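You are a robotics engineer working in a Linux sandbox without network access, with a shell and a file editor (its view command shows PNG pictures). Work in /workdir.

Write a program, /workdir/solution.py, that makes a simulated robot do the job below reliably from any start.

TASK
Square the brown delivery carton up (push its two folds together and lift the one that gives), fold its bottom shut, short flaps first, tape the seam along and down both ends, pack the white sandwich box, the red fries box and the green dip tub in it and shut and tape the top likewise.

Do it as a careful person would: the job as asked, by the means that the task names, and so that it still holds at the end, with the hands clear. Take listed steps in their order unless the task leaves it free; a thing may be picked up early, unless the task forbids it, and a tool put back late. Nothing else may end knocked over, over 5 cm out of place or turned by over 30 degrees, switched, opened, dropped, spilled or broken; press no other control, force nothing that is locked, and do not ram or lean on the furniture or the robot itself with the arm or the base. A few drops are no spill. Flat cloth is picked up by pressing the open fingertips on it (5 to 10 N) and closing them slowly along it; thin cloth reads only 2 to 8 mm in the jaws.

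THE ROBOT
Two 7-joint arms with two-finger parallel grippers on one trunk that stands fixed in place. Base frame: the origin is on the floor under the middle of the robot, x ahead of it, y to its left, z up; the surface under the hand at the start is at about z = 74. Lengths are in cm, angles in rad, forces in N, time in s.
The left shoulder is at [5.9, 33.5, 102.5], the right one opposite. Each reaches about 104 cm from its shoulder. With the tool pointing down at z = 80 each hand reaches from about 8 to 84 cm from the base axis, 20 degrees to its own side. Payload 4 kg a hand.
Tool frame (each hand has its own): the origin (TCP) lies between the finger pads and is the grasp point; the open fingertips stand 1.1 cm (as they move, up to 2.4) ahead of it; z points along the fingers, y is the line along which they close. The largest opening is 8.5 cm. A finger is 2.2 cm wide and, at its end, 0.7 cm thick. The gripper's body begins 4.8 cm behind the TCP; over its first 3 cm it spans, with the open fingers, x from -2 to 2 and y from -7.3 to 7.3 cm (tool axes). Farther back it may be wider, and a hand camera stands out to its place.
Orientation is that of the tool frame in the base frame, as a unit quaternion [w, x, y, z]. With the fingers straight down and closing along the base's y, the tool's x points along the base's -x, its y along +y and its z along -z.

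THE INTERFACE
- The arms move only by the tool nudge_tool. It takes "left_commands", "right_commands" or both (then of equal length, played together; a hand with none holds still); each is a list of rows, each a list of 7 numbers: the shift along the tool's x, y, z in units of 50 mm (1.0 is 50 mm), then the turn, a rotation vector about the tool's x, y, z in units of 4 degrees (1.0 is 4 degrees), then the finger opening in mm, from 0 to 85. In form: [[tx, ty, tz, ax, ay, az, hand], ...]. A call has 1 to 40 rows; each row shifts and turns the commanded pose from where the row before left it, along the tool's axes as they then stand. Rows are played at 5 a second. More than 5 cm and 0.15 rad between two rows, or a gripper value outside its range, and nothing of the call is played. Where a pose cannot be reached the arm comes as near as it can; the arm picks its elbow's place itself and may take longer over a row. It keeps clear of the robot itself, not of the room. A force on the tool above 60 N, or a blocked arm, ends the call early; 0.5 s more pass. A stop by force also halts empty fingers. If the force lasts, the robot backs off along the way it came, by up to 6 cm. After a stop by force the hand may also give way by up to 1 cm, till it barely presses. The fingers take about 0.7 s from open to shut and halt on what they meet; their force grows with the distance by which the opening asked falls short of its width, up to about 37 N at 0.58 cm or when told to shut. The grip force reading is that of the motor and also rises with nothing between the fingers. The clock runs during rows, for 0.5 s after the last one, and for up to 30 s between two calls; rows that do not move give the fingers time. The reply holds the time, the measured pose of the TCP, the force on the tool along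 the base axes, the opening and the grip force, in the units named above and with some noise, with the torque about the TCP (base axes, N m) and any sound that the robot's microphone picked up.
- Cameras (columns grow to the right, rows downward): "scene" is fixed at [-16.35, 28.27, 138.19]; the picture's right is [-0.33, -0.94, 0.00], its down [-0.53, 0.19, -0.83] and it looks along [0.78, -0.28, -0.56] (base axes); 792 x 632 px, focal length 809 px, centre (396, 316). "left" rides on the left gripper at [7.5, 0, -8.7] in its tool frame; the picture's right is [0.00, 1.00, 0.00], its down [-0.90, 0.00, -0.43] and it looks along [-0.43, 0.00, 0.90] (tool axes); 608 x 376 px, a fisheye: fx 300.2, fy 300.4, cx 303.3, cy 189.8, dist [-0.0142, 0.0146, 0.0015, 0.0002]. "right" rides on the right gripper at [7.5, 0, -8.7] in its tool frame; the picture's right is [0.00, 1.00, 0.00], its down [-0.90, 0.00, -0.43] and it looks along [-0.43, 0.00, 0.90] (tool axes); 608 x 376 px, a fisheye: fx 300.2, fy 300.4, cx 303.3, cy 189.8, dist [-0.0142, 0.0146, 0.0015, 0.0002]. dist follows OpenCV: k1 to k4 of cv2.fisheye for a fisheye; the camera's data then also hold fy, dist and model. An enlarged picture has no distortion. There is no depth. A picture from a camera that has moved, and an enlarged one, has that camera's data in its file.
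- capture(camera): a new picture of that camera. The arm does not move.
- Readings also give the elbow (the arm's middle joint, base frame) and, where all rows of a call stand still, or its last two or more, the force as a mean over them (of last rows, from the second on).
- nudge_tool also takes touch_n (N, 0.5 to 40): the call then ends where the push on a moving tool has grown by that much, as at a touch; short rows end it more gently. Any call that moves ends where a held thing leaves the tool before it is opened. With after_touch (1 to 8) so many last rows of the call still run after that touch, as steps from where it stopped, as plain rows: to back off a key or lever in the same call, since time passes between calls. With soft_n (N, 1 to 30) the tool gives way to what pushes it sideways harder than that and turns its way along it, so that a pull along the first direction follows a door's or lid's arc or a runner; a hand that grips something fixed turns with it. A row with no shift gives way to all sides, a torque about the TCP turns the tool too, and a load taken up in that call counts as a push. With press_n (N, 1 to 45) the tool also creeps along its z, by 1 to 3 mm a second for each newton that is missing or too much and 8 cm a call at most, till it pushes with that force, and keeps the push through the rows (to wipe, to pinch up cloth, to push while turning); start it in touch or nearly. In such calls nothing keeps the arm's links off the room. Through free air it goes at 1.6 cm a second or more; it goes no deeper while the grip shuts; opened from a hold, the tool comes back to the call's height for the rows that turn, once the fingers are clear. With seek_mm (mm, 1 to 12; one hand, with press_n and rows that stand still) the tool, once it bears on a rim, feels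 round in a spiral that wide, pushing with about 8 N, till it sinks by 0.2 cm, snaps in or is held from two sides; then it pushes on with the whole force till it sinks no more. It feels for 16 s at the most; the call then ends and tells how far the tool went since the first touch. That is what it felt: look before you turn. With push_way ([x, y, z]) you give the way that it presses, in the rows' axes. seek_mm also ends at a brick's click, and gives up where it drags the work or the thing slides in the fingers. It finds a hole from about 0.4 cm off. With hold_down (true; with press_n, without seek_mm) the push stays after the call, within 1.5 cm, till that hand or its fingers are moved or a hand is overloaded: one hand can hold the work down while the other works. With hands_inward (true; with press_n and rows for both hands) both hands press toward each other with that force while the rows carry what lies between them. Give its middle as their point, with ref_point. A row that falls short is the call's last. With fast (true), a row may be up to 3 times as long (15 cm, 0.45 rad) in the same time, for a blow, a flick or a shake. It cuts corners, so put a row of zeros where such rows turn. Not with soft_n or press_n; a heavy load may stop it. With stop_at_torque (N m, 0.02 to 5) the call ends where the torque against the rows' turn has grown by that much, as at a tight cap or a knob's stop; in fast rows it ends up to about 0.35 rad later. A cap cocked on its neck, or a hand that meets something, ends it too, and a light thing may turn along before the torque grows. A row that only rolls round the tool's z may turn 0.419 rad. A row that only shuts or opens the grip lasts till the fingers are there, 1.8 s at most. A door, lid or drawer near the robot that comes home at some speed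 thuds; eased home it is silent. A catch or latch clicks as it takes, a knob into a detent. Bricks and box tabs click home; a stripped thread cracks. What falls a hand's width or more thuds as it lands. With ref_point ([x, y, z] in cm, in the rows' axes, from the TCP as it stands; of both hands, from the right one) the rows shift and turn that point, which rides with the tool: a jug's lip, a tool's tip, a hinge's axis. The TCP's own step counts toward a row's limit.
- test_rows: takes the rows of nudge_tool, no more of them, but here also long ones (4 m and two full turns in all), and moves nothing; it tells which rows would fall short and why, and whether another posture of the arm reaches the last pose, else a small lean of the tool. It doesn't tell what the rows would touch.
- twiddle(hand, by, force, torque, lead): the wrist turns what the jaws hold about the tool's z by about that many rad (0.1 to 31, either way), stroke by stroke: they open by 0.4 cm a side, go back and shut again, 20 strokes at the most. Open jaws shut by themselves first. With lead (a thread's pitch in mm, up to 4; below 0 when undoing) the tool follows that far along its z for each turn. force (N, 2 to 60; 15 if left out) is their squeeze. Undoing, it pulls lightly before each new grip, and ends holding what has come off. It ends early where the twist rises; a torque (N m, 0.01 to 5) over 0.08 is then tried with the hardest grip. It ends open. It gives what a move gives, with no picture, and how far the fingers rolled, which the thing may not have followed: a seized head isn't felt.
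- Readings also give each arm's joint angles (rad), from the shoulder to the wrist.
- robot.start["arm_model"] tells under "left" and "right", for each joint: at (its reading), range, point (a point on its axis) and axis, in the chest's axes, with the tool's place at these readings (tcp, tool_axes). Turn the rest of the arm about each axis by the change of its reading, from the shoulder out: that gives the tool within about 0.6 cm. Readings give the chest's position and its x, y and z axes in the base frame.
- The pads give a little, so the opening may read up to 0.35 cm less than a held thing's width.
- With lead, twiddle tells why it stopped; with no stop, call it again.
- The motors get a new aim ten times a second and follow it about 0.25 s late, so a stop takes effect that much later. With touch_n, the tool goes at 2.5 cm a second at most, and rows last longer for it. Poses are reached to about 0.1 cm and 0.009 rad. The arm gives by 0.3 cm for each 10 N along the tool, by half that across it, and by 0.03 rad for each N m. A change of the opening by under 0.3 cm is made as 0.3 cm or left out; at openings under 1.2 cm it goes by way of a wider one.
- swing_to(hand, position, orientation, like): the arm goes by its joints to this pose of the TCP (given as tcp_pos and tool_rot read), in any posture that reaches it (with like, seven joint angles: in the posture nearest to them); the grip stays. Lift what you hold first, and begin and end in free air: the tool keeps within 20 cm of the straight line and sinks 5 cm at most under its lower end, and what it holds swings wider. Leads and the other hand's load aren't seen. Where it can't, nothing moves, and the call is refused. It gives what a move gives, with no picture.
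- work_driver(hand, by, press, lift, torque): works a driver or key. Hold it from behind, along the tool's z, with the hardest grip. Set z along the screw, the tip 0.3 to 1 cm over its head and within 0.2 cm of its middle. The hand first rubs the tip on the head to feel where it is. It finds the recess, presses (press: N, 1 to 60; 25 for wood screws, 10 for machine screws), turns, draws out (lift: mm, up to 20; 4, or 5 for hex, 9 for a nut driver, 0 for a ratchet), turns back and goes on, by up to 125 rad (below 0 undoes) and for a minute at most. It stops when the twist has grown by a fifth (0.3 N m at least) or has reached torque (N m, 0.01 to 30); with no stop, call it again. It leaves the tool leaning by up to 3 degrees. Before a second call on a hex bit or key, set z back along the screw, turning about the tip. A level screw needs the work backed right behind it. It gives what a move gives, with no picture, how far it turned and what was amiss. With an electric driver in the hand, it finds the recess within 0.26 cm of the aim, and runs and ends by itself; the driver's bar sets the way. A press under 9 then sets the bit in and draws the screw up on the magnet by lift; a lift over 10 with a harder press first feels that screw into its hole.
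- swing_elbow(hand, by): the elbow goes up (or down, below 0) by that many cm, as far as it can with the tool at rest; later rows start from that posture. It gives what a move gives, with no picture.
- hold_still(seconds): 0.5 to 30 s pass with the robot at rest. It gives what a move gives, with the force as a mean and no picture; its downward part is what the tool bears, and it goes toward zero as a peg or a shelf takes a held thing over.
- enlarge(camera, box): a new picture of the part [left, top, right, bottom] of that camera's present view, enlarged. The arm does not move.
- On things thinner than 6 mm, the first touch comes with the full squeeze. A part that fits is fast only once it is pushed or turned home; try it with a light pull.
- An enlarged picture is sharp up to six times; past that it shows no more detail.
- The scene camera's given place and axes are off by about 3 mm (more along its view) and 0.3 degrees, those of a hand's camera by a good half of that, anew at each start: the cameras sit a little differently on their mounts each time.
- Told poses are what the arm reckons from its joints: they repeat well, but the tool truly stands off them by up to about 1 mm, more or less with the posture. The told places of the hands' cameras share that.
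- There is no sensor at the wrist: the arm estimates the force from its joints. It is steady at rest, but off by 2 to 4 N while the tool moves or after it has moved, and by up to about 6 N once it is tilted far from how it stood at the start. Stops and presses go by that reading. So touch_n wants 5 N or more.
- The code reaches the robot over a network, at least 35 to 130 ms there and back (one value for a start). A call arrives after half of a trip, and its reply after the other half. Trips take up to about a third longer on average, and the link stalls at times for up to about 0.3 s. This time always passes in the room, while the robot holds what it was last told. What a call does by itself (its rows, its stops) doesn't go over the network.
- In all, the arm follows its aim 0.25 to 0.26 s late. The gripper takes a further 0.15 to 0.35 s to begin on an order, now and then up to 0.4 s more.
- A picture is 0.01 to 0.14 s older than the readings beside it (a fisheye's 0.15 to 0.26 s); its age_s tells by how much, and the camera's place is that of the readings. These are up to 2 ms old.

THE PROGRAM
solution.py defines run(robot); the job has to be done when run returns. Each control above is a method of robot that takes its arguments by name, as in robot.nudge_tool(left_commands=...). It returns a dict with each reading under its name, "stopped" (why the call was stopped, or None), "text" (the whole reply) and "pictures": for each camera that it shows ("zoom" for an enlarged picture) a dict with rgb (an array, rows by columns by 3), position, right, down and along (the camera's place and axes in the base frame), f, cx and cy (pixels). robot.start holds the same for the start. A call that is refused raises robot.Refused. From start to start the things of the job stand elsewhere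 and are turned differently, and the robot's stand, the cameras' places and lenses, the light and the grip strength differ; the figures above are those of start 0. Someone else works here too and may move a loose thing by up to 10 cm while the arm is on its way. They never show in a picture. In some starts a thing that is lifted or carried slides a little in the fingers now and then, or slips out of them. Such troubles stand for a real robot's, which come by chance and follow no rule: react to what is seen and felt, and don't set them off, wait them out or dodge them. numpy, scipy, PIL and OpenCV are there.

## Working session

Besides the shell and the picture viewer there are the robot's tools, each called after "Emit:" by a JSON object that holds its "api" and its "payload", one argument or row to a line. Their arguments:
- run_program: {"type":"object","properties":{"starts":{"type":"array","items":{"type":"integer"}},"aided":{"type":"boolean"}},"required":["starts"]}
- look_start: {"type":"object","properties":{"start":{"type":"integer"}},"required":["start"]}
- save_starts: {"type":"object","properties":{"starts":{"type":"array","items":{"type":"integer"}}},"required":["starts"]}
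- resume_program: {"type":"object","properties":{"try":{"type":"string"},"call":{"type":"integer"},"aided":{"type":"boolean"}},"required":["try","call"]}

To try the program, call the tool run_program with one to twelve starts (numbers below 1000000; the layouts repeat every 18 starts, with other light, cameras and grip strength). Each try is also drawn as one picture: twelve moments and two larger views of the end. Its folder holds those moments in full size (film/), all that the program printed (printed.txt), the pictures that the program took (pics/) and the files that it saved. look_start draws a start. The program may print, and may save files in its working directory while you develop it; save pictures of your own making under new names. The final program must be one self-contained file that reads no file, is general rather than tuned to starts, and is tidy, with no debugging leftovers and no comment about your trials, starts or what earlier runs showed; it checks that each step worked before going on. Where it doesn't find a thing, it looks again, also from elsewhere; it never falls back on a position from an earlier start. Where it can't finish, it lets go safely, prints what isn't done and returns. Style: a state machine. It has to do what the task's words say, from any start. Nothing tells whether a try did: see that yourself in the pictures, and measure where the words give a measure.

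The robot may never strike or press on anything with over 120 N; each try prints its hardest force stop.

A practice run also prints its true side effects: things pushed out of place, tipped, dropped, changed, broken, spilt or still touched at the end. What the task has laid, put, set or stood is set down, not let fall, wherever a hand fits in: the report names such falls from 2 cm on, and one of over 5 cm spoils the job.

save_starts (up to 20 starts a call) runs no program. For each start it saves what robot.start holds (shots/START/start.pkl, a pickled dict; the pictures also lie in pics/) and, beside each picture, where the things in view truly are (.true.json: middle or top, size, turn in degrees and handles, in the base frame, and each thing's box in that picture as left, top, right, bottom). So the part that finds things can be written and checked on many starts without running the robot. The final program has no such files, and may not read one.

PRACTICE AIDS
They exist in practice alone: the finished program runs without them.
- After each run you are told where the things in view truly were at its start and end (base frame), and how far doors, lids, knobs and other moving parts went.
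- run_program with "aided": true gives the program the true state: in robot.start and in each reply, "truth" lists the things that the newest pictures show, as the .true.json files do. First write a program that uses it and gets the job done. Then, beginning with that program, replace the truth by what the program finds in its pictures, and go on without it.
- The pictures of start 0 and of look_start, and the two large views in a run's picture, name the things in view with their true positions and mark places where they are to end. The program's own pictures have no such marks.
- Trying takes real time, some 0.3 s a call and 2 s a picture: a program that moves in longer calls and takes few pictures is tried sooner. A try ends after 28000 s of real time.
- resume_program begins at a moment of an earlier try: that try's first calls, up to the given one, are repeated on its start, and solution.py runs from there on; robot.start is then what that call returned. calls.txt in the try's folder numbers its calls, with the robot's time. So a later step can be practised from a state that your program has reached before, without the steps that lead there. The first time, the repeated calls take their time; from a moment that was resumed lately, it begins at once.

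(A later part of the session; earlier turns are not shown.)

```bash
cd /workdir && sed -n 297,356p src/50_job.py; cat src/10_geometry.py
```

```text
        aloft = [(share, 1.2 if angle else 2, -0.5) for share in np.linspace(0, 1, 13)]
        self.box = self.close_in(CARTON, self.box, lambda guess: self.eyes.carton(guess, self.shape),
                                 lambda box: hands(box, (0, 4, 5), *aloft[::3], (1, 4, 5)))
        go((0, 0, 2), step=2)
        go((0, 0, -0.5), step=0.4, hold=3)
        if self.arms.spread(self.box) < 0.2:
            go((0, 0, 4), step=1)
            raise Trouble('the hands do not feel the carton')
        go(*aloft, step=1, turn=4)
        go((1, 0.1, -0.5), step=0.3, hold=2)
        go((1, 0.1, 1), step=0.4)
        go((1, 0.1, 4), (1, 4, 5), step=2, hold=1)
        self.box = goal

    def put_right(self):
        """Carry the carton back to the work place if it has left it. Tells whether it had."""
        distance, angle = self.box.gap(self.work)
        if distance > 4 or angle > 12:
            self.carry(self.work, 0)
            return True
        return False

    # ------------------------------------------------------------------------------------- folding

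    def fold_short(self):
        """Press both short flaps in past level, so that they stay nearly flat."""
        deck, deepest = self.deck, 130 if self.shape.turns == BOTTOM_UP else 120

        def flaps(angles, shift=0 * X):
            return {hand: [at_short_flap(SIDE[hand], deck, angle).moved(shift * vec(SIDE[hand], 1, 1)) for angle in angles]
                    for hand in HANDS}

        hovers = flaps([-20], vec(2, 0, 5))
        self.find_carton(**{hand: hovers[hand] + way for hand, way in flaps([0, 60, deepest]).items()})
        if self.put_right():
            return self.fold_short
        self.lead(step=2, **flaps([-20]))
        self.lead(step=1, **flaps(range(-10, deepest + 1, 10)))
        self.arms.wait(10)
        self.lead(step=1.2, **flaps(range(deepest - 10, 49, -10)))
        self.lead(step=2, **{hand: way + hovers[hand] for hand, way in flaps([20], 2 * Z).items()})
        self.watch()
        if not self.looks_like(self.shape._replace(short=77), self.shape._replace(short=20)):
            raise Trouble('the short flaps do not stay down')
        return self.fold_long

    def fold_long(self):
        """Crease the next long flap over the short ones, which the right hand holds down for the first."""
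        arms, deck = self.arms, self.deck
        side, name = (-1, 'near') if self.shape.near < 30 else (1, 'far')
        rest = getattr(self.shape, name)

        def flap(angles, grip=0, back=0.0):
            return [at_long_flap(side, deck, angle, grip, back) for angle in angles]

        holder = [on_short_flaps(deck, height) for height in (12, 3, -1.5)] if side < 0 else watching('right', deck)
        self.find_carton(left=flap([rest], 40, 7) + flap([rest, 75]), right=holder)
        if self.put_right():
            return self.fold_long
"""Square a flat carton, tape its bottom, turn it over, pack it and tape its top.

Lengths are in cm, angles in degrees, finger openings in mm. The carton's own axes are x along its
length (to the robot's right), y away from the robot and z up from the table.
"""
import re
from collections import Counter, namedtuple
from functools import lru_cache
from itertools import count, product

import cv2
import numpy as np
from scipy.spatial.transform import Rotation

X, Y, Z = np.eye(3)
HANDS = ('left', 'right')
SIDE = {'left': -1, 'right': 1}
SHOULDER = {'left': np.array([5.9, 33.5, 102.5]), 'right': np.array([5.9, -33.5, 102.5])}
TABLE = 74.0
WRIST = 31.0                    # from the TCP back to the wrist's centre
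FOLDED, REACH = 27.0, 70.0      # least and most from the shoulder to the wrist's centre
LADEN = 66.0                    # the most at which the arm lifts the tape gun

HALF_LENGTH, HALF_WIDTH = 12.4, 8.9     # the carton, outside
HALF_WALL, FLAP = 5.05, 8.5
MIDDLE = (8.9, 13.6, 8.9, 5.3)  # height of the walls' middle after 0 to 3 quarter turns
LYING, BOTTOM_UP, ON_ITS_SIDE, UPRIGHT = range(4)
FLOOR = 0.8                     # of the carton, inside
BOARD = 1.2                     # thickness of the board under the food
FLAT = 2                        # angle between the walls of the flat carton

CARTON, GUN, SANDWICH, FRIES, TUB = 'carton', 'tape gun', 'sandwich box', 'fries box', 'dip tub'
SIZE = {SANDWICH: (13.5, 5.6, 4.3), FRIES: (10.5, 5.4, 4.0), TUB: (5.2, 5.2, 3.8)}
# Berths in the carton, best first: x when lowered and when let go. The fries box shoves the sandwich box aside.
STOWAGE = {SANDWICH: [(-4.2, -4.2)], FRIES: [(4.2, -0.3), (-4.2, -4.2)], TUB: [(6.8, 6.8)]}

# The tape gun as it lies: origin at the roll's middle, x from the handle to the nose, z up.
GUN_HEIGHT, HANDLE = 3.0, 2.2
GUN_GRIP, GUN_END = np.array([-9.3, -2.8, 0.0]), np.array([-16.5, -2.8, 0.0])
ROLLER = np.array([10.5, -6.0, 0.0])
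TAIL = 4.6                      # how far the roller goes down the carton's ends


# The carton's quarter turns, the angle between its walls, and how far its upper flaps are folded in.
Shape = namedtuple('Shape', 'turns shear short near far', defaults=[90, 0, 0, 0])


class Trouble(Exception):
    """A step did not work."""


class Slip(Trouble):
    """A thing has left the fingers."""

    def __init__(self, thing, place):
        super().__init__(f'the {thing} slipped out of the fingers')
        self.thing, self.place = thing, place


class OutOfReach(Trouble):
    """An arm fell short of its way."""


# ---------------------------------------------------------------------------------------- geometry

def vec(x, y, z):
    return np.array([x, y, z], float)


def unit(v):
    return v / np.linalg.norm(v)


def cos_sin(angle):
    return np.cos(np.radians(angle)), np.sin(np.radians(angle))


def heading(v):
    return np.degrees(np.arctan2(v[1], v[0]))


def wrap(angle, period=360):
    return (angle + period / 2) % period - period / 2


def rot(axis, angle):
    return Rotation.from_rotvec(unit(axis) * np.radians(angle)).as_matrix()


def turn_between(first, second):
    """Rotation vector (rad), in the axes of the first orientation, that leads to the second."""
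    return Rotation.from_matrix(first.T @ second).as_rotvec()


def aimed(along, camera):
    """Tool axes with the fingers along one direction and the camera toward another."""
    z = unit(along)
    x = unit(camera - (camera @ z) * z)
    return np.column_stack([x, np.cross(z, x), z])


def excess(value):
    return np.maximum(value, 0)


def outside(points, half_x, half_y):
    """Distance of points, given in a rectangle's axes, from its outline; below 0 inside."""
    dx, dy = np.abs(points[..., 0]) - half_x, np.abs(points[..., 1]) - half_y
    return np.hypot(excess(dx), excess(dy)) + np.minimum(np.maximum(dx, dy), 0)


class Pose(namedtuple('Pose', 'p R grip', defaults=[None])):
    """A place and axes, with the finger opening if they are a tool's."""

    @staticmethod
    def on_table(x, y, yaw, height=0.0):
        return Pose(vec(x, y, TABLE + height), rot(Z, yaw))

    @property
    def yaw(self):
        return heading(self.R[:, 0])

    @property
    def wrist(self):
        return self.p - WRIST * self.R[:, 2]

    def __matmul__(self, other):
        return Pose(self.point(other.p), self.R @ other.R, other.grip)

    def inverse(self):
        return Pose(-self.R.T @ self.p, self.R.T)

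    def point(self, local):
        return self.p + np.asarray(local) @ self.R.T

    def local(self, point):
        return (point - self.p) @ self.R

    def moved(self, shift):
        return self._replace(p=self.p + shift)

    def opened(self, grip):
        return self._replace(grip=grip)

    def toward(self, other, share):
        turn = Rotation.from_rotvec(share * turn_between(self.R, other.R)).as_matrix()
        return Pose(self.p + share * (other.p - self.p), self.R @ turn, other.grip)

    def gap(self, other):
        """Distance and angle to another pose."""
        return np.linalg.norm(other.p - self.p), np.degrees(np.linalg.norm(turn_between(self.R, other.R)))


def stretch(hand, pose):
    return np.linalg.norm(pose.wrist - SHOULDER[hand])


def within_reach(hand, pose, reach=REACH - 3):
    """The pose, drawn level toward the shoulder or away from it as far as the arm needs."""
    arm = pose.wrist - SHOULDER[hand]
    level = np.hypot(arm[0], arm[1])
    least, most = np.sqrt(np.maximum(np.array([FOLDED, reach]) ** 2 - arm[2] ** 2, [100, 900]))
    return pose.moved((np.clip(level, least, most) / level - 1) * vec(arm[0], arm[1], 0))
```

```bash
cd /workdir && cat src/20_arms.py; cat build.sh
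```

```text
# -------------------------------------------------------------------------------------------- arms

def chain(*links):
    """Rows of centre and radius of the balls that cover rods, each given by its ends and its radius."""
    return np.array([[*centre, radius] for a, b, radius in links
                     for centre in np.linspace(a, b, 2 + int(1.3 * np.linalg.norm(b - a) / radius))])


def placed(balls, pose):
    return np.column_stack([pose.point(balls[:, :3]), balls[:, 3]])


def hand_balls(width):
    """The hand up to the wrist, in the tool's axes."""
    links = [(-WRIST * Z, -12 * Z, 5.0), (vec(-3, 0, -10), vec(8, 0, -10), 3.0), (vec(5.5, -3, -16), vec(5.5, 3, -16), 3.2)]
    for side in (-1, 1):
        pad, knuckle = vec(0, side * (width / 2 + 0.6), -2), vec(0, side * (4.2 + 0.175 * width), -6)
        links += [(pad + 3.4 * Z, pad, 1.5), (pad - Z, knuckle, 2.2), (knuckle, -9 * Z, 2.6), (pad - Z, -8 * Z, 2.0)]
    return chain(*links)


def thing_balls(name):
    """A thing that is carried, in its own axes."""
    if name == GUN:
        return chain((vec(-18, -2.8, 0), vec(-6, -2.8, 0), 2.5), (0 * X, 0.1 * X, 7.0), (vec(6, -3, 0), ROLLER, 4.0))
    length, width, height = SIZE[name]
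    end = vec(max(length / 2 - 2, 0.1), 0, 0)
    return chain((height / 2 * Z - end, height / 2 * Z + end, 4.0))


class Linkage:
    """The joints of one arm, after the model that the robot gives. It takes many postures at once."""

    ELBOW_IN = {'left': -0.7, 'right': 0.4}     # the left elbow leaves room for the arm with the tape gun

    def __init__(self, start, hand):
        model = {key: np.array(value, float) for key, value in start['arm_model'][hand].items()}
        chest = Pose(np.array(start['chest position'], float), np.array(start['chest axes'], float).T)
        self.hand, self.rest, self.ends = hand, model['at'], model['range'][:, 1] - 0.02
        self.points, self.axes = chest.point(model['point']), model['axis'] @ chest.R.T
        self.tool = chest @ Pose(model['tcp'], Rotation.from_matrix(model['tool_axes'].T).as_matrix())

    def forward(self, joints):
        """The tool's places and axes, and a point on and the way of each joint's axis."""
        place, frame, points, axes = np.zeros((len(joints), 3)), np.tile(np.eye(3), (len(joints), 1, 1)), [], []
        for point, axis, angles in zip(self.points, self.axes, (joints - self.rest).T):
            points.append(place + frame @ point)
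            axes.append(frame @ axis)
            frame = frame @ Rotation.from_rotvec(np.outer(angles, axis)).as_matrix()
            place = points[-1] - frame @ point
        return place + frame @ self.tool.p, frame @ self.tool.R, np.stack(points, 1), np.stack(axes, 1)

    def poses(self, joints):
        return [Pose(*pair) for pair in zip(*self.forward(joints)[:2])]

    def approach(self, joints, goal, rounds):
        """The nearest postures that reach the goal, and by how much they miss it."""
        for _ in range(rounds):
            place, frame, points, axes = self.forward(joints)
            miss = np.hstack([(goal.p - place) / 30, Rotation.from_matrix(goal.R @ frame.swapaxes(1, 2)).as_rotvec()])
            rates = np.dstack([np.cross(axes, place[:, None] - points) / 30, axes])
            step = (rates @ np.linalg.solve(rates.swapaxes(1, 2) @ rates + 0.002 * np.eye(6), miss[..., None]))[..., 0]
            joints = np.clip(joints + step / np.maximum(2.5 * np.abs(step).max(1, keepdims=True), 1), -self.ends, self.ends)
        return joints, np.linalg.norm(miss, axis=1)

    def strain(self, joints, way):
        """How badly the postures suit a way: joints near their ends, a straight wrist, an elbow turned in."""
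        worst = np.zeros(len(joints))
        for goal in way:
            joints, miss = self.approach(joints, goal, 3)
            tight = excess(np.array([0.6, 0.3, 0.6, 0.1, 0.7, 0.3, 0.6]) - self.ends + np.abs(joints)).sum(1)
            elbow = excess(joints[:, 2] - self.ELBOW_IN[self.hand]) + excess(-1.3 - joints[:, 2]) + 2 * excess(joints[:, 1] - 1.3)
            straight = excess(0.35 - np.abs(joints[:, 5]))
            worst = np.maximum(worst, 60 * excess(miss - 0.005) + 4 * tight + 1.5 * elbow + 5 * straight)
        return worst

    def best_posture(self, now, way):
        """The posture at the start of a way that suits it best, and its strain."""
        bearing = SIDE[self.hand] * np.radians(heading(way[0].wrist - SHOULDER[self.hand]))
        seeds = [[bearing + 0.6 * elbow, 0.7, elbow, 1.6, roll, bend, spin] for elbow, roll, bend, spin in
                 product((-1.2, -0.6, 0, 0.6, 1.2), (-1, 1), (-0.9, 0.9), (-2, 0, 2))]
        joints, miss = self.approach(np.array([now, *seeds]), way[0], 25)
        joints = joints[(miss < miss.min() + 0.004)]
        strain = self.strain(joints, way) + 10 * excess(-joints[:, 3])
        best = np.argmin(strain + 0.06 * np.abs(joints - now).max(1))
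        return joints[best], strain[best]

    def legs(self, start, end):
        """Postures that cut a swing into pieces in which the tool goes fairly straight."""
        places = self.forward(np.linspace(start, end, 9))[0]
        bow = np.linalg.norm(places - np.linspace(places[0], places[-1], 9), axis=1).max()
        if bow < 14 and places[:, 2].min() > places[[0, -1], 2].min() - 3:
            return [end]
        return self.legs(start, (start + end) / 2) + self.legs((start + end) / 2, end)


def in_steps(starts, ways, step, turn):
    """The hands' ways as rows of poses, the same number for each hand."""
    rows, last = [], starts
    for index in range(max(map(len, ways.values()))):
        goals = {hand: way[min(index, len(way) - 1)] for hand, way in ways.items()}
        goals = {hand: goal.opened(last[hand].grip) if goal.grip is None else goal for hand, goal in goals.items()}
        need = max(max(np.array(last[hand].gap(goal)) / (step, turn)) for hand, goal in goals.items())
        parts = max(1, int(np.ceil(need - 1e-6)))
        rows += [{hand: last[hand].toward(goal, k / parts) for hand, goal in goals.items()} for k in range(1, parts + 1)]
        last = goals
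    return rows


def listed(way):
    return [way] if isinstance(way, Pose) else list(way)


class Arms:
    """Moves the hands through absolute poses and keeps the newest readings."""

    def __init__(self, robot, clearance):
        self.robot, self.clearance = robot, clearance
        self.reading = robot.start
        self.linkage = {hand: Linkage(robot.start, hand) for hand in HANDS}
        self.aim = {hand: self.pose(hand).opened(min(85.0, 10 * self.width(hand))) for hand in HANDS}
        self.carrying = dict.fromkeys(HANDS)
        self.held = dict.fromkeys(HANDS)    # the tool, in the axes of the thing that it carries
        self.heard = ''

    def pose(self, hand):
        w, x, y, z = self.reading[hand + '_tool_rot']
        return Pose(np.array(self.reading[hand + '_tcp_pos'], float), Rotation.from_quat([x, y, z, w]).as_matrix())

    def joints(self, hand):
        return np.array(self.reading[hand + '_joint angles'], float)

    def force(self, hand):
        return np.array(self.reading[hand + '_ft_force'], float)

    def width(self, hand):
        return self.reading[hand + '_width']

    def lag(self, hand):
        """How far a load keeps the tool from its aim."""
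        return self.pose(hand).p - self.aim[hand].p

    def spread(self, box):
        """How far the carton keeps the hands apart."""
        return (self.lag('right') - self.lag('left')) @ box.R[:, 0]

    def squeeze(self, box):
        """The mean force with which the hands push the carton's ends together."""
        return (self.force('right') - self.force('left')) @ box.R[:, 0] / 2

    def balls(self, hand):
        """Rows of centre and radius of balls that cover an arm."""
        tool, elbow = self.pose(hand), np.array(self.reading[hand + '_elbow'])
        return np.vstack([chain((SHOULDER[hand], elbow, 6.5), (elbow, tool.wrist, 6.0)), placed(hand_balls(self.width(hand)), tool)])

    def load(self, hand):
        """The same for what a hand carries, in the tool's axes."""
        return placed(thing_balls(self.carrying[hand]), self.held[hand].inverse()) if self.carrying[hand] else np.zeros((0, 4))

    def settle(self, *hands):
        """Take the measured poses for the aims."""
        for hand in hands:
            self.aim[hand] = self.pose(hand).opened(self.aim[hand].grip)

    def wait(self, seconds):
        self.reading = self.robot.hold_still(seconds=seconds)

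    def move(self, step=3.0, turn=8.0, hold=0, touch=None, **ways):
        """Lead hands through a pose or a list of poses each. Tells whether a touch of the given force ended it."""
        rows = in_steps(self.aim, {hand: listed(way) for hand, way in ways.items()}, step, turn)
        rows += rows[-1:] * hold
        self.heard = ''
        while rows:
            if any(self.aim[hand].gap(goal)[0] > 4.9 or self.aim[hand].gap(goal)[1] > 8.5 for hand, goal in rows[0].items()):
                rows[:1] = in_steps(self.aim, {hand: [goal] for hand, goal in rows[0].items()}, step, turn)
            played, stop = self._play(rows[:40], **({'touch_n': touch} if touch else {}))
            if stop and 'as was asked' in stop:
                return True
            if stop and 'left the tool' not in stop:
                raise Trouble(f'an arm was stopped: {stop}')
            self._check_loads(stop)
            for hand, goal in rows[played - 1].items():
                distance, angle = self.aim[hand].gap(goal)
                if not stop and (distance > 1.5 or angle > 6):
                    raise OutOfReach(f'the {hand} arm does not get there')
            rows = rows[played:]
        return False

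    def shift(self, step=3.0, **shifts):
        self.move(step=step, **{hand: self.aim[hand].moved(shift) for hand, shift in shifts.items()})

    def set_fingers(self, hand, opening):
        self.move(hold=3, **{hand: self.aim[hand].opened(opening)})

    def grasp(self, hand, width, squeeze):
        """Shut the fingers on a thing of about that width, by some mm more than it lets them. Tells if it is there."""
        for _ in range(5):
            self.set_fingers(hand, max(0, 10 * width - squeeze))
            width = self.width(hand)
            if self.gripping(hand):
                return True
        return False

    def gripping(self, hand):
        return self.width(hand) > max(1.0, self.aim[hand].grip / 10 + 0.2)

    def travel(self, **ways):
        """Go through free air to the first pose of each way, into a posture that suits the rest of it."""
        arcs, swings = {}, {}
        for hand, way in ways.items():
            way, linkage, now = listed(way), self.linkage[hand], self.joints(hand)
            arc = self._arc(hand, way[0])
            strain = linkage.strain(now[None], self._dense(hand, self.aim[hand], arc + way[1:]))[0]
            posture, least = linkage.best_posture(now, self._dense(hand, way[0], way)) if strain > 0.5 else (None, 0)
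            if strain < least + (3 if self.carrying[hand] else 0.7):
                arcs[hand] = arc
            else:
                swings[hand] = posture
        try:
            if arcs:
                self.move(step=4.0, hold=2, **arcs)
        except OutOfReach:
            for hand in arcs:
                way = listed(ways[hand])
                swings[hand] = self.linkage[hand].best_posture(self.joints(hand), self._dense(hand, way[0], way))[0]
        for hand, posture in swings.items():
            self._swing(hand, posture, listed(ways[hand])[0])
        self.settle(*ways)

    @staticmethod
    def _dense(hand, start, way):
        return [row[hand] for row in in_steps({hand: start}, {hand: way}, 5.0, 12.0)]

    def _risk(self, hand, poses):
        """How near a hand and its load come to the things and to the other arm at these poses."""
        own, other = np.vstack([hand_balls(self.width(hand)), self.load(hand)]), HANDS[hand == 'left']
        balls = np.vstack([placed(own, pose) for pose in poses])
        others = np.vstack([self.balls(other), placed(self.load(other), self.pose(other))])
        apart = (np.linalg.norm(balls[:, None, :3] - others[:, :3], axis=2) - others[:, 3]).min(1)
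        room = np.minimum(self.clearance(balls[:, :3]), apart) - balls[:, 3]
        return np.mean(excess(2.5 - room.reshape(len(poses), -1).min(1)) ** 2)

    def _arc(self, hand, goal):
        """The way to the goal, bowed up or toward the shoulder as far as the things in between need."""
        start, shares = self.aim[hand], np.linspace(0, 1, 13)[1:]
        inward = unit((SHOULDER[hand] - (start.p + goal.p) / 2) * vec(1, 1, 0))
        bows = [(up, back) for up, back in product((0, 4, 9, 16), (0, 6, 14)) if up + back < 2 * max(start.gap(goal))] or [(0, 0)]

        def arc(up, back):
            way = [start.toward(goal, share).moved(min(1, 4 * share, 4 - 4 * share) * (up * Z + back * inward)) for share in shares]
            return [within_reach(hand, pose, REACH - 1) for pose in way[:-1]] + [goal]

        return arc(*min(bows, key=lambda bow: self._risk(hand, arc(*bow)) + 0.01 * sum(bow)))

    def _swing(self, hand, posture, goal):
        """Go by the joints, with the arm raised or turned aside as far as the things in between need."""
        linkage, now = self.linkage[hand], self.joints(hand)

        def corners(aside, up):
            detour = np.array([aside, -up, 0, 0, 0, 0, 0])
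            return [now, now + detour + 0.1 * (posture - now), posture + detour - 0.1 * (posture - now), posture]

        def risk(detour):
            path = np.vstack([np.linspace(a, b, 12) for a, b in zip(corners(*detour), corners(*detour)[1:])])
            return self._risk(hand, linkage.poses(path)) + 0.3 * np.abs(detour).sum() + 9 * excess(np.abs(path) - linkage.ends - 0.02).max()

        detour = min(product((0, -0.25, 0.25, -0.5), (0, 0.15, 0.3, 0.5)), key=risk)
        stations = corners(*detour) if any(detour) else [now, posture]
        legs = [leg for a, b in zip(stations, stations[1:]) for leg in linkage.legs(a, b)]
        for joints, tool in zip(legs, linkage.poses(np.array(legs))[:-1] + [goal]):
            self._leg(hand, joints, tool)
        self.move(hold=2, **{hand: self.aim[hand].opened(goal.grip)})

    def _leg(self, hand, joints, tool):
        """One swing, in halves if the robot finds no way."""
        x, y, z, w = Rotation.from_matrix(tool.R).as_quat()
        try:
            self.reading = self.robot.swing_to(hand=hand, position=tool.p.tolist(), orientation=[w, x, y, z], like=joints.tolist())
        except self.robot.Refused:
            middle = (self.joints(hand) + joints) / 2
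            if np.abs(middle - joints).max() < 0.1:
                raise
            self._leg(hand, middle, self.linkage[hand].poses(middle[None])[0])
            self._leg(hand, joints, tool)
            return
        self.settle(hand)
        self._check_loads(self.reading['stopped'])
        if self.pose(hand).gap(tool)[0] > 1.5:
            raise OutOfReach(f'the {hand} arm does not get there')

    def _check_loads(self, stop):
        for hand, thing in self.carrying.items():
            if thing and (not self.gripping(hand) or stop and 'left the tool' in stop and hand in stop):
                self.carrying[hand] = None
                raise Slip(thing, self.pose(hand) @ self.held[hand].inverse())

    def _play(self, rows, **order):
        """One call. Tells how many rows were played, and why it was stopped."""
        for hand in rows[0]:
            commands = order[hand + '_commands'] = []
            for last, pose in zip([self.aim[hand]] + [row[hand] for row in rows], (row[hand] for row in rows)):
                turn = turn_between(last.R, pose.R) / np.radians(4)
                commands.append([*map(float, (*last.local(pose.p) / 5, *turn, pose.grip))])
        self.reading = self.robot.nudge_tool(**order)
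        text, stop = self.reading['text'], self.reading['stopped']
        self.heard += ' '.join(line for line in text.splitlines() if line.startswith('heard'))
        short = dict(re.findall(r'(left|right) hand out of reach.*?row (\d+)', text))
        played = min(map(int, [*short.values(), *re.findall(r'row (\d+)', stop or '')[:1], len(rows)]))
        self.aim.update(rows[played - 1])
        self.settle(*short)
        if stop:
            self.settle(*(HANDS if 'measured one' in stop else rows[0]))
        return played, stop
#!/bin/bash
# build.sh            -> final solution.py
# build.sh stub|log [extra.py] [025_start4:123 ...] [stop=inspect,pack] -> with dev hook (resumable at these state entries)
cd /workdir
python3 - "$@" <<'P'
import sys,glob,json,pickle
a=sys.argv[1:]
parts=[open(f).read().rstrip('\n') for f in sorted(glob.glob('src/*.py'))]
s='\n\n\n'.join(parts)+'\n'
if a:
    am=pickle.load(open('shots/0/start.pkl','rb'))['arm_model']; res={}
    for x in a[1:]:
        if ':' in x:
            run,n=x.split(':'); T={l.split()[0]:float(l.split()[1]) for l in open(f'runs/{run}/calls.txt') if l[0].isdigit()}
            res[T[n]]=json.load(open(f'runs/{run}/states.json'))[n]
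    stop=[y for x in a if x.startswith('stop=') for y in x[5:].split(',')]
    s+=f"STUB={a[0]=='stub'}\nRESUME={res}\nSTOP_AT={stop}\nARM_MODEL={am}\n"+open('dev/hook.py').read()
    for f in a[1:]:
        if f.endswith('.py'): s+=open(f).read()
open('solution.py','w').write(s); compile(s,'solution.py','exec'); print(len(s.splitlines()),'lines')
P
```

```bash
cd /workdir && ./build.sh && cat src/30_eyes.py
```

```text
1889 lines
# ------------------------------------------------------------------------------ models of the things
# A model maps a colour to the convex solids that show it; a solid is an array of points on its edges.

def prism(outline, depth, cuts=3):
    """The solid that a polygon sweeps along a vector."""
    ring = np.concatenate([np.linspace(a, b, cuts, endpoint=False) for a, b in zip(outline, np.roll(outline, -1, 0))])
    return np.concatenate([ring, ring + depth])


def block(length, width, low, high, middle=(0, 0)):
    corners = [vec(middle[0] + i * length / 2, middle[1] + j * width / 2, low) for i, j in ((1, 1), (-1, 1), (-1, -1), (1, -1))]
    return prism(np.array(corners), (high - low) * Z)


def drum(*rims):
    """A round solid from pairs of radius and height."""
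    return np.array([vec(r * c, r * s, z) for r, z in rims for c, s in map(cos_sin, range(0, 360, 15))])


@lru_cache(None)
def carton_model(shape):
    c, s = cos_sin(shape.shear)
    top = vec(17 * c, 0, 0.4 + 17 * s)
    folds = [vec(-12.2, 0, -8.7), vec(12.2, 0, -8.7), vec(12.2, 0, -8.7) + top, vec(-12.2, 0, -8.7) + top]
    near, far = (shape.near, shape.far) if shape.turns == BOTTOM_UP else (shape.far, shape.near)
    upper = (near, shape.short, far, shape.short)
    ends = {-1: upper if shape.turns <= BOTTOM_UP else (90,) * 4, 1: upper if shape.turns == UPRIGHT else (0,) * 4}
    panels = []
    for index, (a, b) in enumerate(zip(folds, folds[1:] + folds[:1])):
        along = unit(b - a)
        inward = np.cross(along, Y)
        rim = HALF_WALL * Y
        panels.append(prism(np.array([a - rim, b - rim, b + rim, a + rim]) - 0.2 * inward, 0.4 * inward, 6))
        for end, angles in ends.items():
            c, s = cos_sin(angles[index])
            reach, normal = FLAP * (c * end * Y + s * inward), c * inward - s * end * Y
            p, q = a + end * rim + 0.5 * along, b + end * rim - 0.5 * along
            panels.append(prism(np.array([p, q, q + reach, p + reach]) - 0.2 * normal, 0.4 * normal, 6))
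    stance = Pose(MIDDLE[shape.turns] * Z, rot(X, -90 * shape.turns))
    return {'brown': [stance.point(panel) for panel in panels]}


MODELS = {GUN: {'red': [block(13, 2.2, -1.4, 1.4, (-12.5, -2.8))], 'hub': [drum((3.6, 2.5))],
                'warm': [drum((5.4, -2.4), (5.4, 2.4))]},
          SANDWICH: {'print': [np.vstack([block(12.8, 5.0, 4.3, 4.3), block(9, 5.4, 2.4, 2.6)])]},
          FRIES: {'red': [block(10.5, 5.4, 0, 4.0)]},
          TUB: {'green': [drum((2.1, 0), (2.6, 3.4), (2.6, 3.8))]}}
# The tape gun with its loose tape, and how it may come to rest: on its back, or on edge in one of three ways.
FALLEN = {'red': MODELS[GUN]['red'],
          'warm': MODELS[GUN]['warm'] + [prism(np.array([vec(4.7, 2.6, -2.4), vec(9.5, -6.6, -2.4), vec(10.5, -7.2, -2.4)]), 4.8 * Z)]}
STANCES = [Pose(GUN_HEIGHT * Z, np.eye(3)),
           *(Pose(height * Z, rot(X, -90) @ rot(Z, pitch)) for height, pitch in ((5.4, -21.5), (5.4, 50), (6, 186.4)))]
# The tape gun on its face, from the handle's end: its white back plate hides most of the roll.
FACE_DOWN = {'red': [block(9, 2.2, -1.9, 0.9, (2, 0))], 'warm': [block(5.6, 2.4, 2.4, 2.4, (16.5, -6.3))],
             'bare': [block(11, 4.5, 2.9, 2.9, (14, -1))]}


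# ------------------------------------------------------------------------------------------ seeing

def square(size):
    return np.ones((size, size), np.uint8)


def filled(mask, gap=3):
    """The convex hulls of a mask's patches, taken across small gaps."""
    mask = cv2.morphologyEx(mask.astype(np.uint8), cv2.MORPH_CLOSE, square(gap))
    for outline in cv2.findContours(mask, cv2.RETR_EXTERNAL, cv2.CHAIN_APPROX_SIMPLE)[0]:
        cv2.fillConvexPoly(mask, cv2.convexHull(outline), 1)
    return mask > 0


def colour_maps(rgb, scale):
    """For each of the things' colours a map, 1 where it shows and -1 where not; scale is in pixels a cm."""
    image = cv2.GaussianBlur(rgb.astype(np.float32), (0, 0), 0.8)
    high, low = image.max(2), image.min(2)
    grey = (high - low < 0.24 * high) & (high > 70) & (high < 245)
    cast = np.median(image[grey] / image[grey].mean(1, keepdims=True), 0) if grey.sum() > 2000 else np.ones(3)
    burnt = np.clip((image - 240) / 12, 0, 1).max(2, keepdims=True)
    r, g, b = np.moveaxis(np.log((image + 6) / (cast + burnt * (1 - cast))), 2, 0)
    redness, yellowness = r - g, g - b
    brown = (yellowness > np.where(g > np.log(252), 0.07, 0.17)) & (redness > -0.04) & (redness < 1.1 * yellowness + 0.05)
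    red = (redness > 0.3) & (redness > 2 * yellowness)
    green = (redness < -0.15) & (yellowness > 0.12)
    pinkness = (redness - 0.8 * excess(yellowness)).astype(np.float32)
    paper = cv2.dilate(low, square(7)) > 0.5 * np.percentile(low, 85)
    paper &= cv2.dilate(cv2.morphologyEx(filled(red).astype(np.uint8), cv2.MORPH_OPEN, square(int(2 * scale))), square(9)) == 0
    ink = cv2.morphologyEx(excess(pinkness), cv2.MORPH_TOPHAT, square(9)) * paper * high
    strokes = (ink > 5) & (cv2.blur(ink, (int(scale),) * 2) > 1.8)
    masks = {'brown': brown, 'warm': brown | red, 'bare': ~(brown | red), 'red': filled(red), 'hub': filled(red),
             'green': filled(green), 'print': filled(strokes, int(1.3 * scale) | 1)}
    return {colour: mask.astype(np.float32) * 2 - 1 for colour, mask in masks.items()}


class View:
    """A picture without lens distortion, and for each colour a map: 1 seen, -1 not there, 0 hidden."""

    def __init__(self, picture, arms):
        axes = np.column_stack([picture['right'], picture['down'], picture['along']])
        self.camera = Pose(np.array(picture['position'], float), axes)
        self.rgb, self.f = np.ascontiguousarray(picture['rgb']), picture['f']
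        self.centre, self.weight = np.array([picture['cx'], picture['cy']]) - 0.5, 0.4
        masks = colour_maps(self.rgb, np.clip(0.8 * self.f * max(-axes[2, 2], 0.6) / max(self.camera.p[2] - TABLE - 5, 1), 5, 16))
        if picture.get('model') == 'fisheye':
            lens = np.array([[self.f, 0, self.centre[0]], [0, picture['fy'], self.centre[1]], [0, 0, 1]])
            self.f, self.centre, self.weight = 260, np.array([400.0, 240.0]), 1.0
            plain = np.array([[260, 0, 400], [0, 260, 240], [0, 0, 1.0]])
            maps = cv2.fisheye.initUndistortRectifyMap(lens, np.array(picture['dist'], float), np.eye(3), plain, (800, 480), cv2.CV_32FC1)
            self.rgb = cv2.remap(self.rgb, *maps, cv2.INTER_LINEAR)
            masks = {colour: cv2.remap(mask, *maps, cv2.INTER_LINEAR) for colour, mask in masks.items()}
        self.size = self.rgb.shape[:2]
        self.shade = np.log(cv2.GaussianBlur(self.rgb.max(2).astype(np.float32), (0, 0), 1) + 8)
        self.shade -= np.percentile(self.shade, 75)
        self.robot = self._balls(np.vstack([arms.balls(hand) for hand in HANDS]))
        held = self._balls(np.vstack([placed(arms.load(hand), arms.pose(hand)) for hand in HANDS]))
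        self.maps = {colour: np.where(held | self.robot & (mask < 0), 0, mask) for colour, mask in masks.items()}

    def project(self, points):
        """Pixels and depths."""
        local = self.camera.local(points)
        return self.centre + self.f * local[..., :2] / np.maximum(local[..., 2:], 0.1), local[..., 2]

    def sample(self, image, points):
        pixels = self.project(points)[0].astype(np.float32)
        values = cv2.remap(image, pixels.reshape(-1, *pixels.shape[-2:]), None, cv2.INTER_LINEAR)
        return values.reshape(pixels.shape[:-1] + image.shape[2:])

    def tint(self, points):
        """How much more red than green and than blue there is at the points."""
        colours = self.sample(np.log(cv2.GaussianBlur(self.rgb.astype(np.float32), (0, 0), 2) + 6), points)
        return colours[..., :1] - colours[..., 1:]

    def outline(self, solids, pose):
        mask = np.zeros(self.size, np.uint8)
        for solid in solids:
            pixels, depth = self.project(pose.point(solid))
            if np.count_nonzero(depth > 1.5) > 2:
                cv2.fillConvexPoly(mask, cv2.convexHull((16 * pixels[depth > 1.5]).astype(np.int32)), 1, shift=4)
        return mask

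    def score(self, model, pose):
        return self.weight * sum(cv2.sumElems(cv2.copyTo(self.maps[colour], self.outline(solids, pose)))[0]
                                 for colour, solids in model.items())

    def _balls(self, balls):
        mask = np.zeros(self.size, np.uint8)
        shell = np.array([unit(vec(*p)) for p in product((-1, 0, 1), repeat=3) if any(p)])
        for centre, radius in zip(balls[:, :3], balls[:, 3]):
            if self.camera.local(centre)[2] > 2 * radius or np.linalg.norm(centre - self.camera.p) > 16:
                mask |= self.outline([1.08 * radius * shell], Pose(centre, np.eye(3)))
        return mask > 0


def refine(views, model, pose, step=2.0, finest=0.06):
    """Slide and turn a model on the table till it covers the most of its colours."""
    def score(trial):
        return sum(view.score(model, trial) for view in views)

    radius = max(np.hypot(solid[:, 0], solid[:, 1]).max() for solids in model.values() for solid in solids)
    moves = sorted((m for m in product((-1, 0, 1), repeat=3) if 0 < np.abs(m).sum() < 3), key=lambda m: np.abs(m).sum())
    start, best = pose, score(pose)
    for _ in range(200):
        for x, y, turn in moves:
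            trial = pose @ Pose(vec(x, y, 0) * step, rot(Z, 80 * turn * step / radius))
            value = score(trial)
            if value > best and np.linalg.norm(trial.p - start.p) < 12:
                best, pose = value, trial
                break
        else:
            step /= 2
            if step < finest:
                break
    return pose, best


def agreement(views, model, pose):
    """Share of the model's outline that has its colours, share of the rim round it that has not, pixels seen."""
    totals = np.zeros((len(model), 4))
    for view, (index, (colour, solids)) in product(views, enumerate(model.items())):
        inner, evidence = view.outline(solids, pose), view.maps[colour]
        rim = cv2.dilate(inner, square(15)) > cv2.dilate(inner, square(7))
        totals[index] += [view.weight * np.count_nonzero(sign * evidence[part] > 0.1) for part in (inner > 0, rim) for sign in (1, -1)]
    hits, misses, spilt, clear = totals.T
    return (hits / (hits + misses + 1)).min(), clear[0] / (spilt[0] + clear[0] + 1), hits[0]


def search(views, model, middle, radius, yaws, spacing, keep=6):
    """The best few places on a grid round the middle, judged by points inside the model."""
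    span = np.arange(-radius, radius + 0.01, spacing)
    grid = middle + np.stack(np.meshgrid(span, span, [0.0]), -1)[:, :, 0]
    rng = np.random.default_rng(0)
    points = {colour: np.concatenate([rng.dirichlet(np.full(len(solid), 2 / len(solid)), 36 // len(solids) + 1) @ solid for solid in solids])
              for colour, solids in model.items()}
    colour, inner = next(iter(points.items()))
    near = np.max([view.sample(view.maps[colour], grid + inner[:, 2].mean() * Z) for view in views], 0)
    places = grid[cv2.dilate(near, square(5)) > 0][:30000]
    if not len(places):
        return []
    scores = np.array([sum(view.sample(view.maps[colour], places[:, None] + inner @ rot(Z, yaw).T).sum(1)
                           for view in views for colour, inner in points.items()) for yaw in yaws])
    found = []
    while len(found) < keep and np.isfinite(scores.max()):
        turn, index = np.unravel_index(scores.argmax(), scores.shape)
        found.append(Pose(places[index], rot(Z, yaws[turn])))
        scores[:, np.linalg.norm(places - places[index], axis=1) < 5] = -np.inf
    return found


def best_fit(views, model, starts):
    """The fit from any of the starting places that the pictures bear out best."""
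    def merit(pose):
        inner, rim, pixels = agreement(views, model, pose)
        return (inner + rim) * min(1, pixels / 150) + 0.03 * np.log(pixels + 1)

    pose = max((refine(views, model, start, 1.0, 0.3)[0] for start in starts), key=merit)
    return refine(views, model, pose, 0.4)[0]


def pale_oblongs(views, grid, length, width):
    """For each point of a grid: how plain the edges of a pale, even oblong round it are. Sizes are in steps."""
    shades = np.array([view.sample(view.shade, grid) for view in views])
    bare = np.array([view.sample(view.maps['bare'], grid) for view in views])
    shown = (np.abs(bare) > 0.99).astype(np.float32)

    def mean(values, size):
        return cv2.blur((values * shown).sum(0), size) / np.maximum(cv2.blur(shown.sum(0), size), 1.5)

    edges, slopes = [], np.gradient(shades, axis=(1, 2))
    for axis, strip, half in ((0, (length - 8, 1), width // 2), (1, (1, width - 6), length // 2)):
        steps = np.abs([cv2.blur(slope, tuple(np.minimum(strip, 16))) for slope in slopes[axis]])
        edges += [np.roll(mean(np.minimum(steps / 0.06, 1), strip), side * half, axis) for side in (-1, 1)]
    flaws = (bare < 0) | (shades < -0.9) | (np.hypot(*slopes) > 0.09)
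    return (np.min(edges, 0) + np.mean(edges, 0)) / 2 - mean(flaws, (length - 6, width - 6))


class Eyes:
    """Finds the things in the three cameras' pictures."""

    def __init__(self, robot, arms):
        self.robot, self.arms = robot, arms
        self.views, self.taken = {}, None

    def look(self):
        """The views of the moment. A camera behind the tape gun shows nothing else."""
        if self.taken is not self.arms.reading:
            self.views, self.taken = {}, self.arms.reading
        cameras = [name for name in ('scene', *HANDS) if self.arms.carrying.get(name) != GUN]
        for name in cameras:
            if name not in self.views:
                self.views[name] = View(self.robot.capture(camera=name)['pictures'][name], self.arms)
        return [self.views[name] for name in cameras]

    def find(self, model, middle, radius, yaws, spacing, guess=None, least=0.68):
        """Where a model fits in all pictures or at least in one, or None; a guess that fits well saves the search."""
        views = self.look()
        if guess:
            pose = best_fit(views, model, [guess])
            inner, rim, pixels = agreement(views, model, pose)
            if inner > 0.85 and rim > 0.8 and pixels > 1000:
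                return pose
        starts = search(views, model, middle, radius, yaws, spacing) + [guess] * bool(guess)
        if starts:
            pose = best_fit(views, model, starts)
            for witnesses in (views, *([view] for view in views)):
                inner, rim, pixels = agreement(witnesses, model, pose)
                if inner > least and rim > 0.65 and pixels > 150:
                    return pose
        return None

    def survey(self):
        """All the things that are in view."""
        middle, found = vec(65, -10, TABLE), {}
        found[CARTON] = self.find(carton_model(Shape(LYING, FLAT)), middle, 45, np.arange(-150, 10, 10), 2.5)
        found[GUN] = self.find(MODELS[GUN], middle + GUN_HEIGHT * Z, 70, np.arange(-80, 120, 10), 1.2)
        found[FRIES] = self.find(MODELS[FRIES], middle + BOARD * Z, 70, np.arange(0, 180, 20), 1.2)
        if found[FRIES]:
            found[TUB] = self.find(MODELS[TUB], found[FRIES].p, 20, [0], 1.2)
            found[SANDWICH] = self.find(MODELS[SANDWICH], found[FRIES].p, 16, np.arange(0, 180, 20), 1.2)
        return {name: pose for name, pose in found.items() if pose}

    def table_edge(self, flat):
        """The table's near edge, as a pose whose y leads onto the table."""
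        views = self.look()
        depths = np.arange(-32, -9, 0.25)
        strip = np.stack(np.meshgrid(np.arange(-40.0, 40), depths, [0.0]), -1)[:, :, 0]
        options = []
        for turn in range(-24, 25):
            frame, steps = flat @ Pose(0 * X, rot(Z, turn)), 0
            for view in views:
                seen = np.abs(view.sample(view.maps['brown'], frame.point(strip))) > 0.99
                values = view.sample(view.shade, frame.point(strip))
                steps = steps + (np.clip(values[6:] - values[:-6], -0.4, 0.6) * seen[6:] * seen[:-6]).sum(1)
            steps = np.convolve(steps, np.ones(5), 'same')
            options.append((steps.max(), frame @ Pose(depths[steps.argmax() + 3] * Y, np.eye(3))))
        return max(options, key=lambda option: option[0])[1]

    def carton(self, guess, shape):
        return self.find(carton_model(shape), guess.p, 14, guess.yaw + np.arange(-30, 31, 10), 2.0, guess)

    def likeliest(self, box, shapes):
        views = self.look()
        fits = {shape: refine(views, carton_model(shape), box, 2.0, 0.1) for shape in shapes}
        shape = max(shapes, key=lambda shape: fits[shape][1])
        return shape, fits[shape][0]

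    def taped(self, box, deck):
        """Whether a strip that is more orange than the card runs along the seam and down both ends."""
        stations = [(-HALF_LENGTH, -3), (-HALF_LENGTH, -1.5), *((x, 0) for x in range(-10, 11, 4)), (HALF_LENGTH, -1.5), (HALF_LENGTH, -3)]
        points = np.array([[vec(x, y, deck + z) for y in (-1.2, 1.2, -4.5, 4.5)] for x, z in stations])
        seen = np.zeros(len(stations), bool)
        for view, side in zip(self.look()[1:], (-1, 1)):
            tints = view.tint(box.point(points))
            contrast = tints[:, :2].mean(1) - tints[:, 2:].mean(1)
            seen |= (side * points[:, 0, 0] > -HALF_LENGTH) & (contrast > (0.04, 0.1)).any(1)
        return seen.all()

    def tails(self, box, turns):
        """How plainly the ends of the bottom's tape show where they are after so many quarter turns."""
        stance, plainness = box @ Pose(MIDDLE[turns] * Z, rot(X, -90 * turns)), 0
        for view, side in zip(self.look()[1:], (-1, 1)):
            points = stance.point([[vec(side * HALF_LENGTH, y, z) for y in (-4.5, -3.5, -2.5) for z in across]
                                   for across in ((-1.5, -0.5, 0.5, 1.5), (-5.5, -4, 4, 5.5))])
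            tints, seen = view.tint(points).sum(2), view.sample(view.maps['brown'], points) > 0.5
            if seen.sum(1).min() > 2:
                plainness += np.median(tints[0, seen[0]]) - np.median(tints[1, seen[1]])
        return plainness

    def gun(self, guess):
        return self.find(MODELS[GUN], guess.p, 30, np.arange(0, 360, 10), 1.0, guess._replace(R=rot(Z, guess.yaw)))

    def fallen_gun(self, guess):
        """The gun in the stance that fits best, or else on its face."""
        best, seen = 0, None
        for stance in STANCES:
            model = {colour: [stance.point(solid) for solid in solids] for colour, solids in FALLEN.items()}
            place = self.find(model, vec(*guess.p[:2], TABLE), 30, np.arange(0, 360, 10), 1.0, least=0.55)
            score = sum(view.score(model, place) for view in self.look()) / (20 + place.gap(guess)[0]) if place else 0
            if score > best:
                best, seen = score, place @ stance
        return seen or self.overturned_gun(guess)

    def overturned_gun(self, guess):
        seen = self.find(FACE_DOWN, guess.p, 30, np.arange(0, 360, 10), 1.0)
        return seen and seen @ Pose(0 * X, rot(X, 180)) @ Pose(-GUN_END, np.eye(3))

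    def food(self, name, guess):
        if name == TUB:
            seen = self.find(MODELS[TUB], guess.p, 22, [0], 1.0, guess)
            return seen and seen._replace(R=guess.R)
        seen = self.find(MODELS[name], guess.p, 22, guess.yaw + np.arange(-90, 90, 15), 1.0, guess)
        return self.tumbled_sandwich(guess) if name == SANDWICH and not seen else seen

    def tumbled_sandwich(self, guess):
        """The sandwich box with any long side up, by the four edges of that side."""
        views, (length, *sides), span = self.look(), SIZE[SANDWICH], np.arange(-120, 120) / 4
        grid = np.stack(np.meshgrid(span, span, [0.0]), -1)[:, :, 0]
        best, seen, near = 0.5, None, np.linalg.norm(grid, axis=2) < 23
        for (width, height), turn in product((sides, sides[::-1]), range(-90, 90, 3)):
            frame = Pose(guess.p, rot(Z, guess.yaw + turn))
            scores = pale_oblongs(views, frame.point(grid + height * Z), round(4 * length), round(4 * width)) * near
            if scores.max() > best:
                best, seen = scores.max(), frame._replace(p=frame.point(grid.reshape(-1, 3)[scores.argmax()]))
        return seen
```

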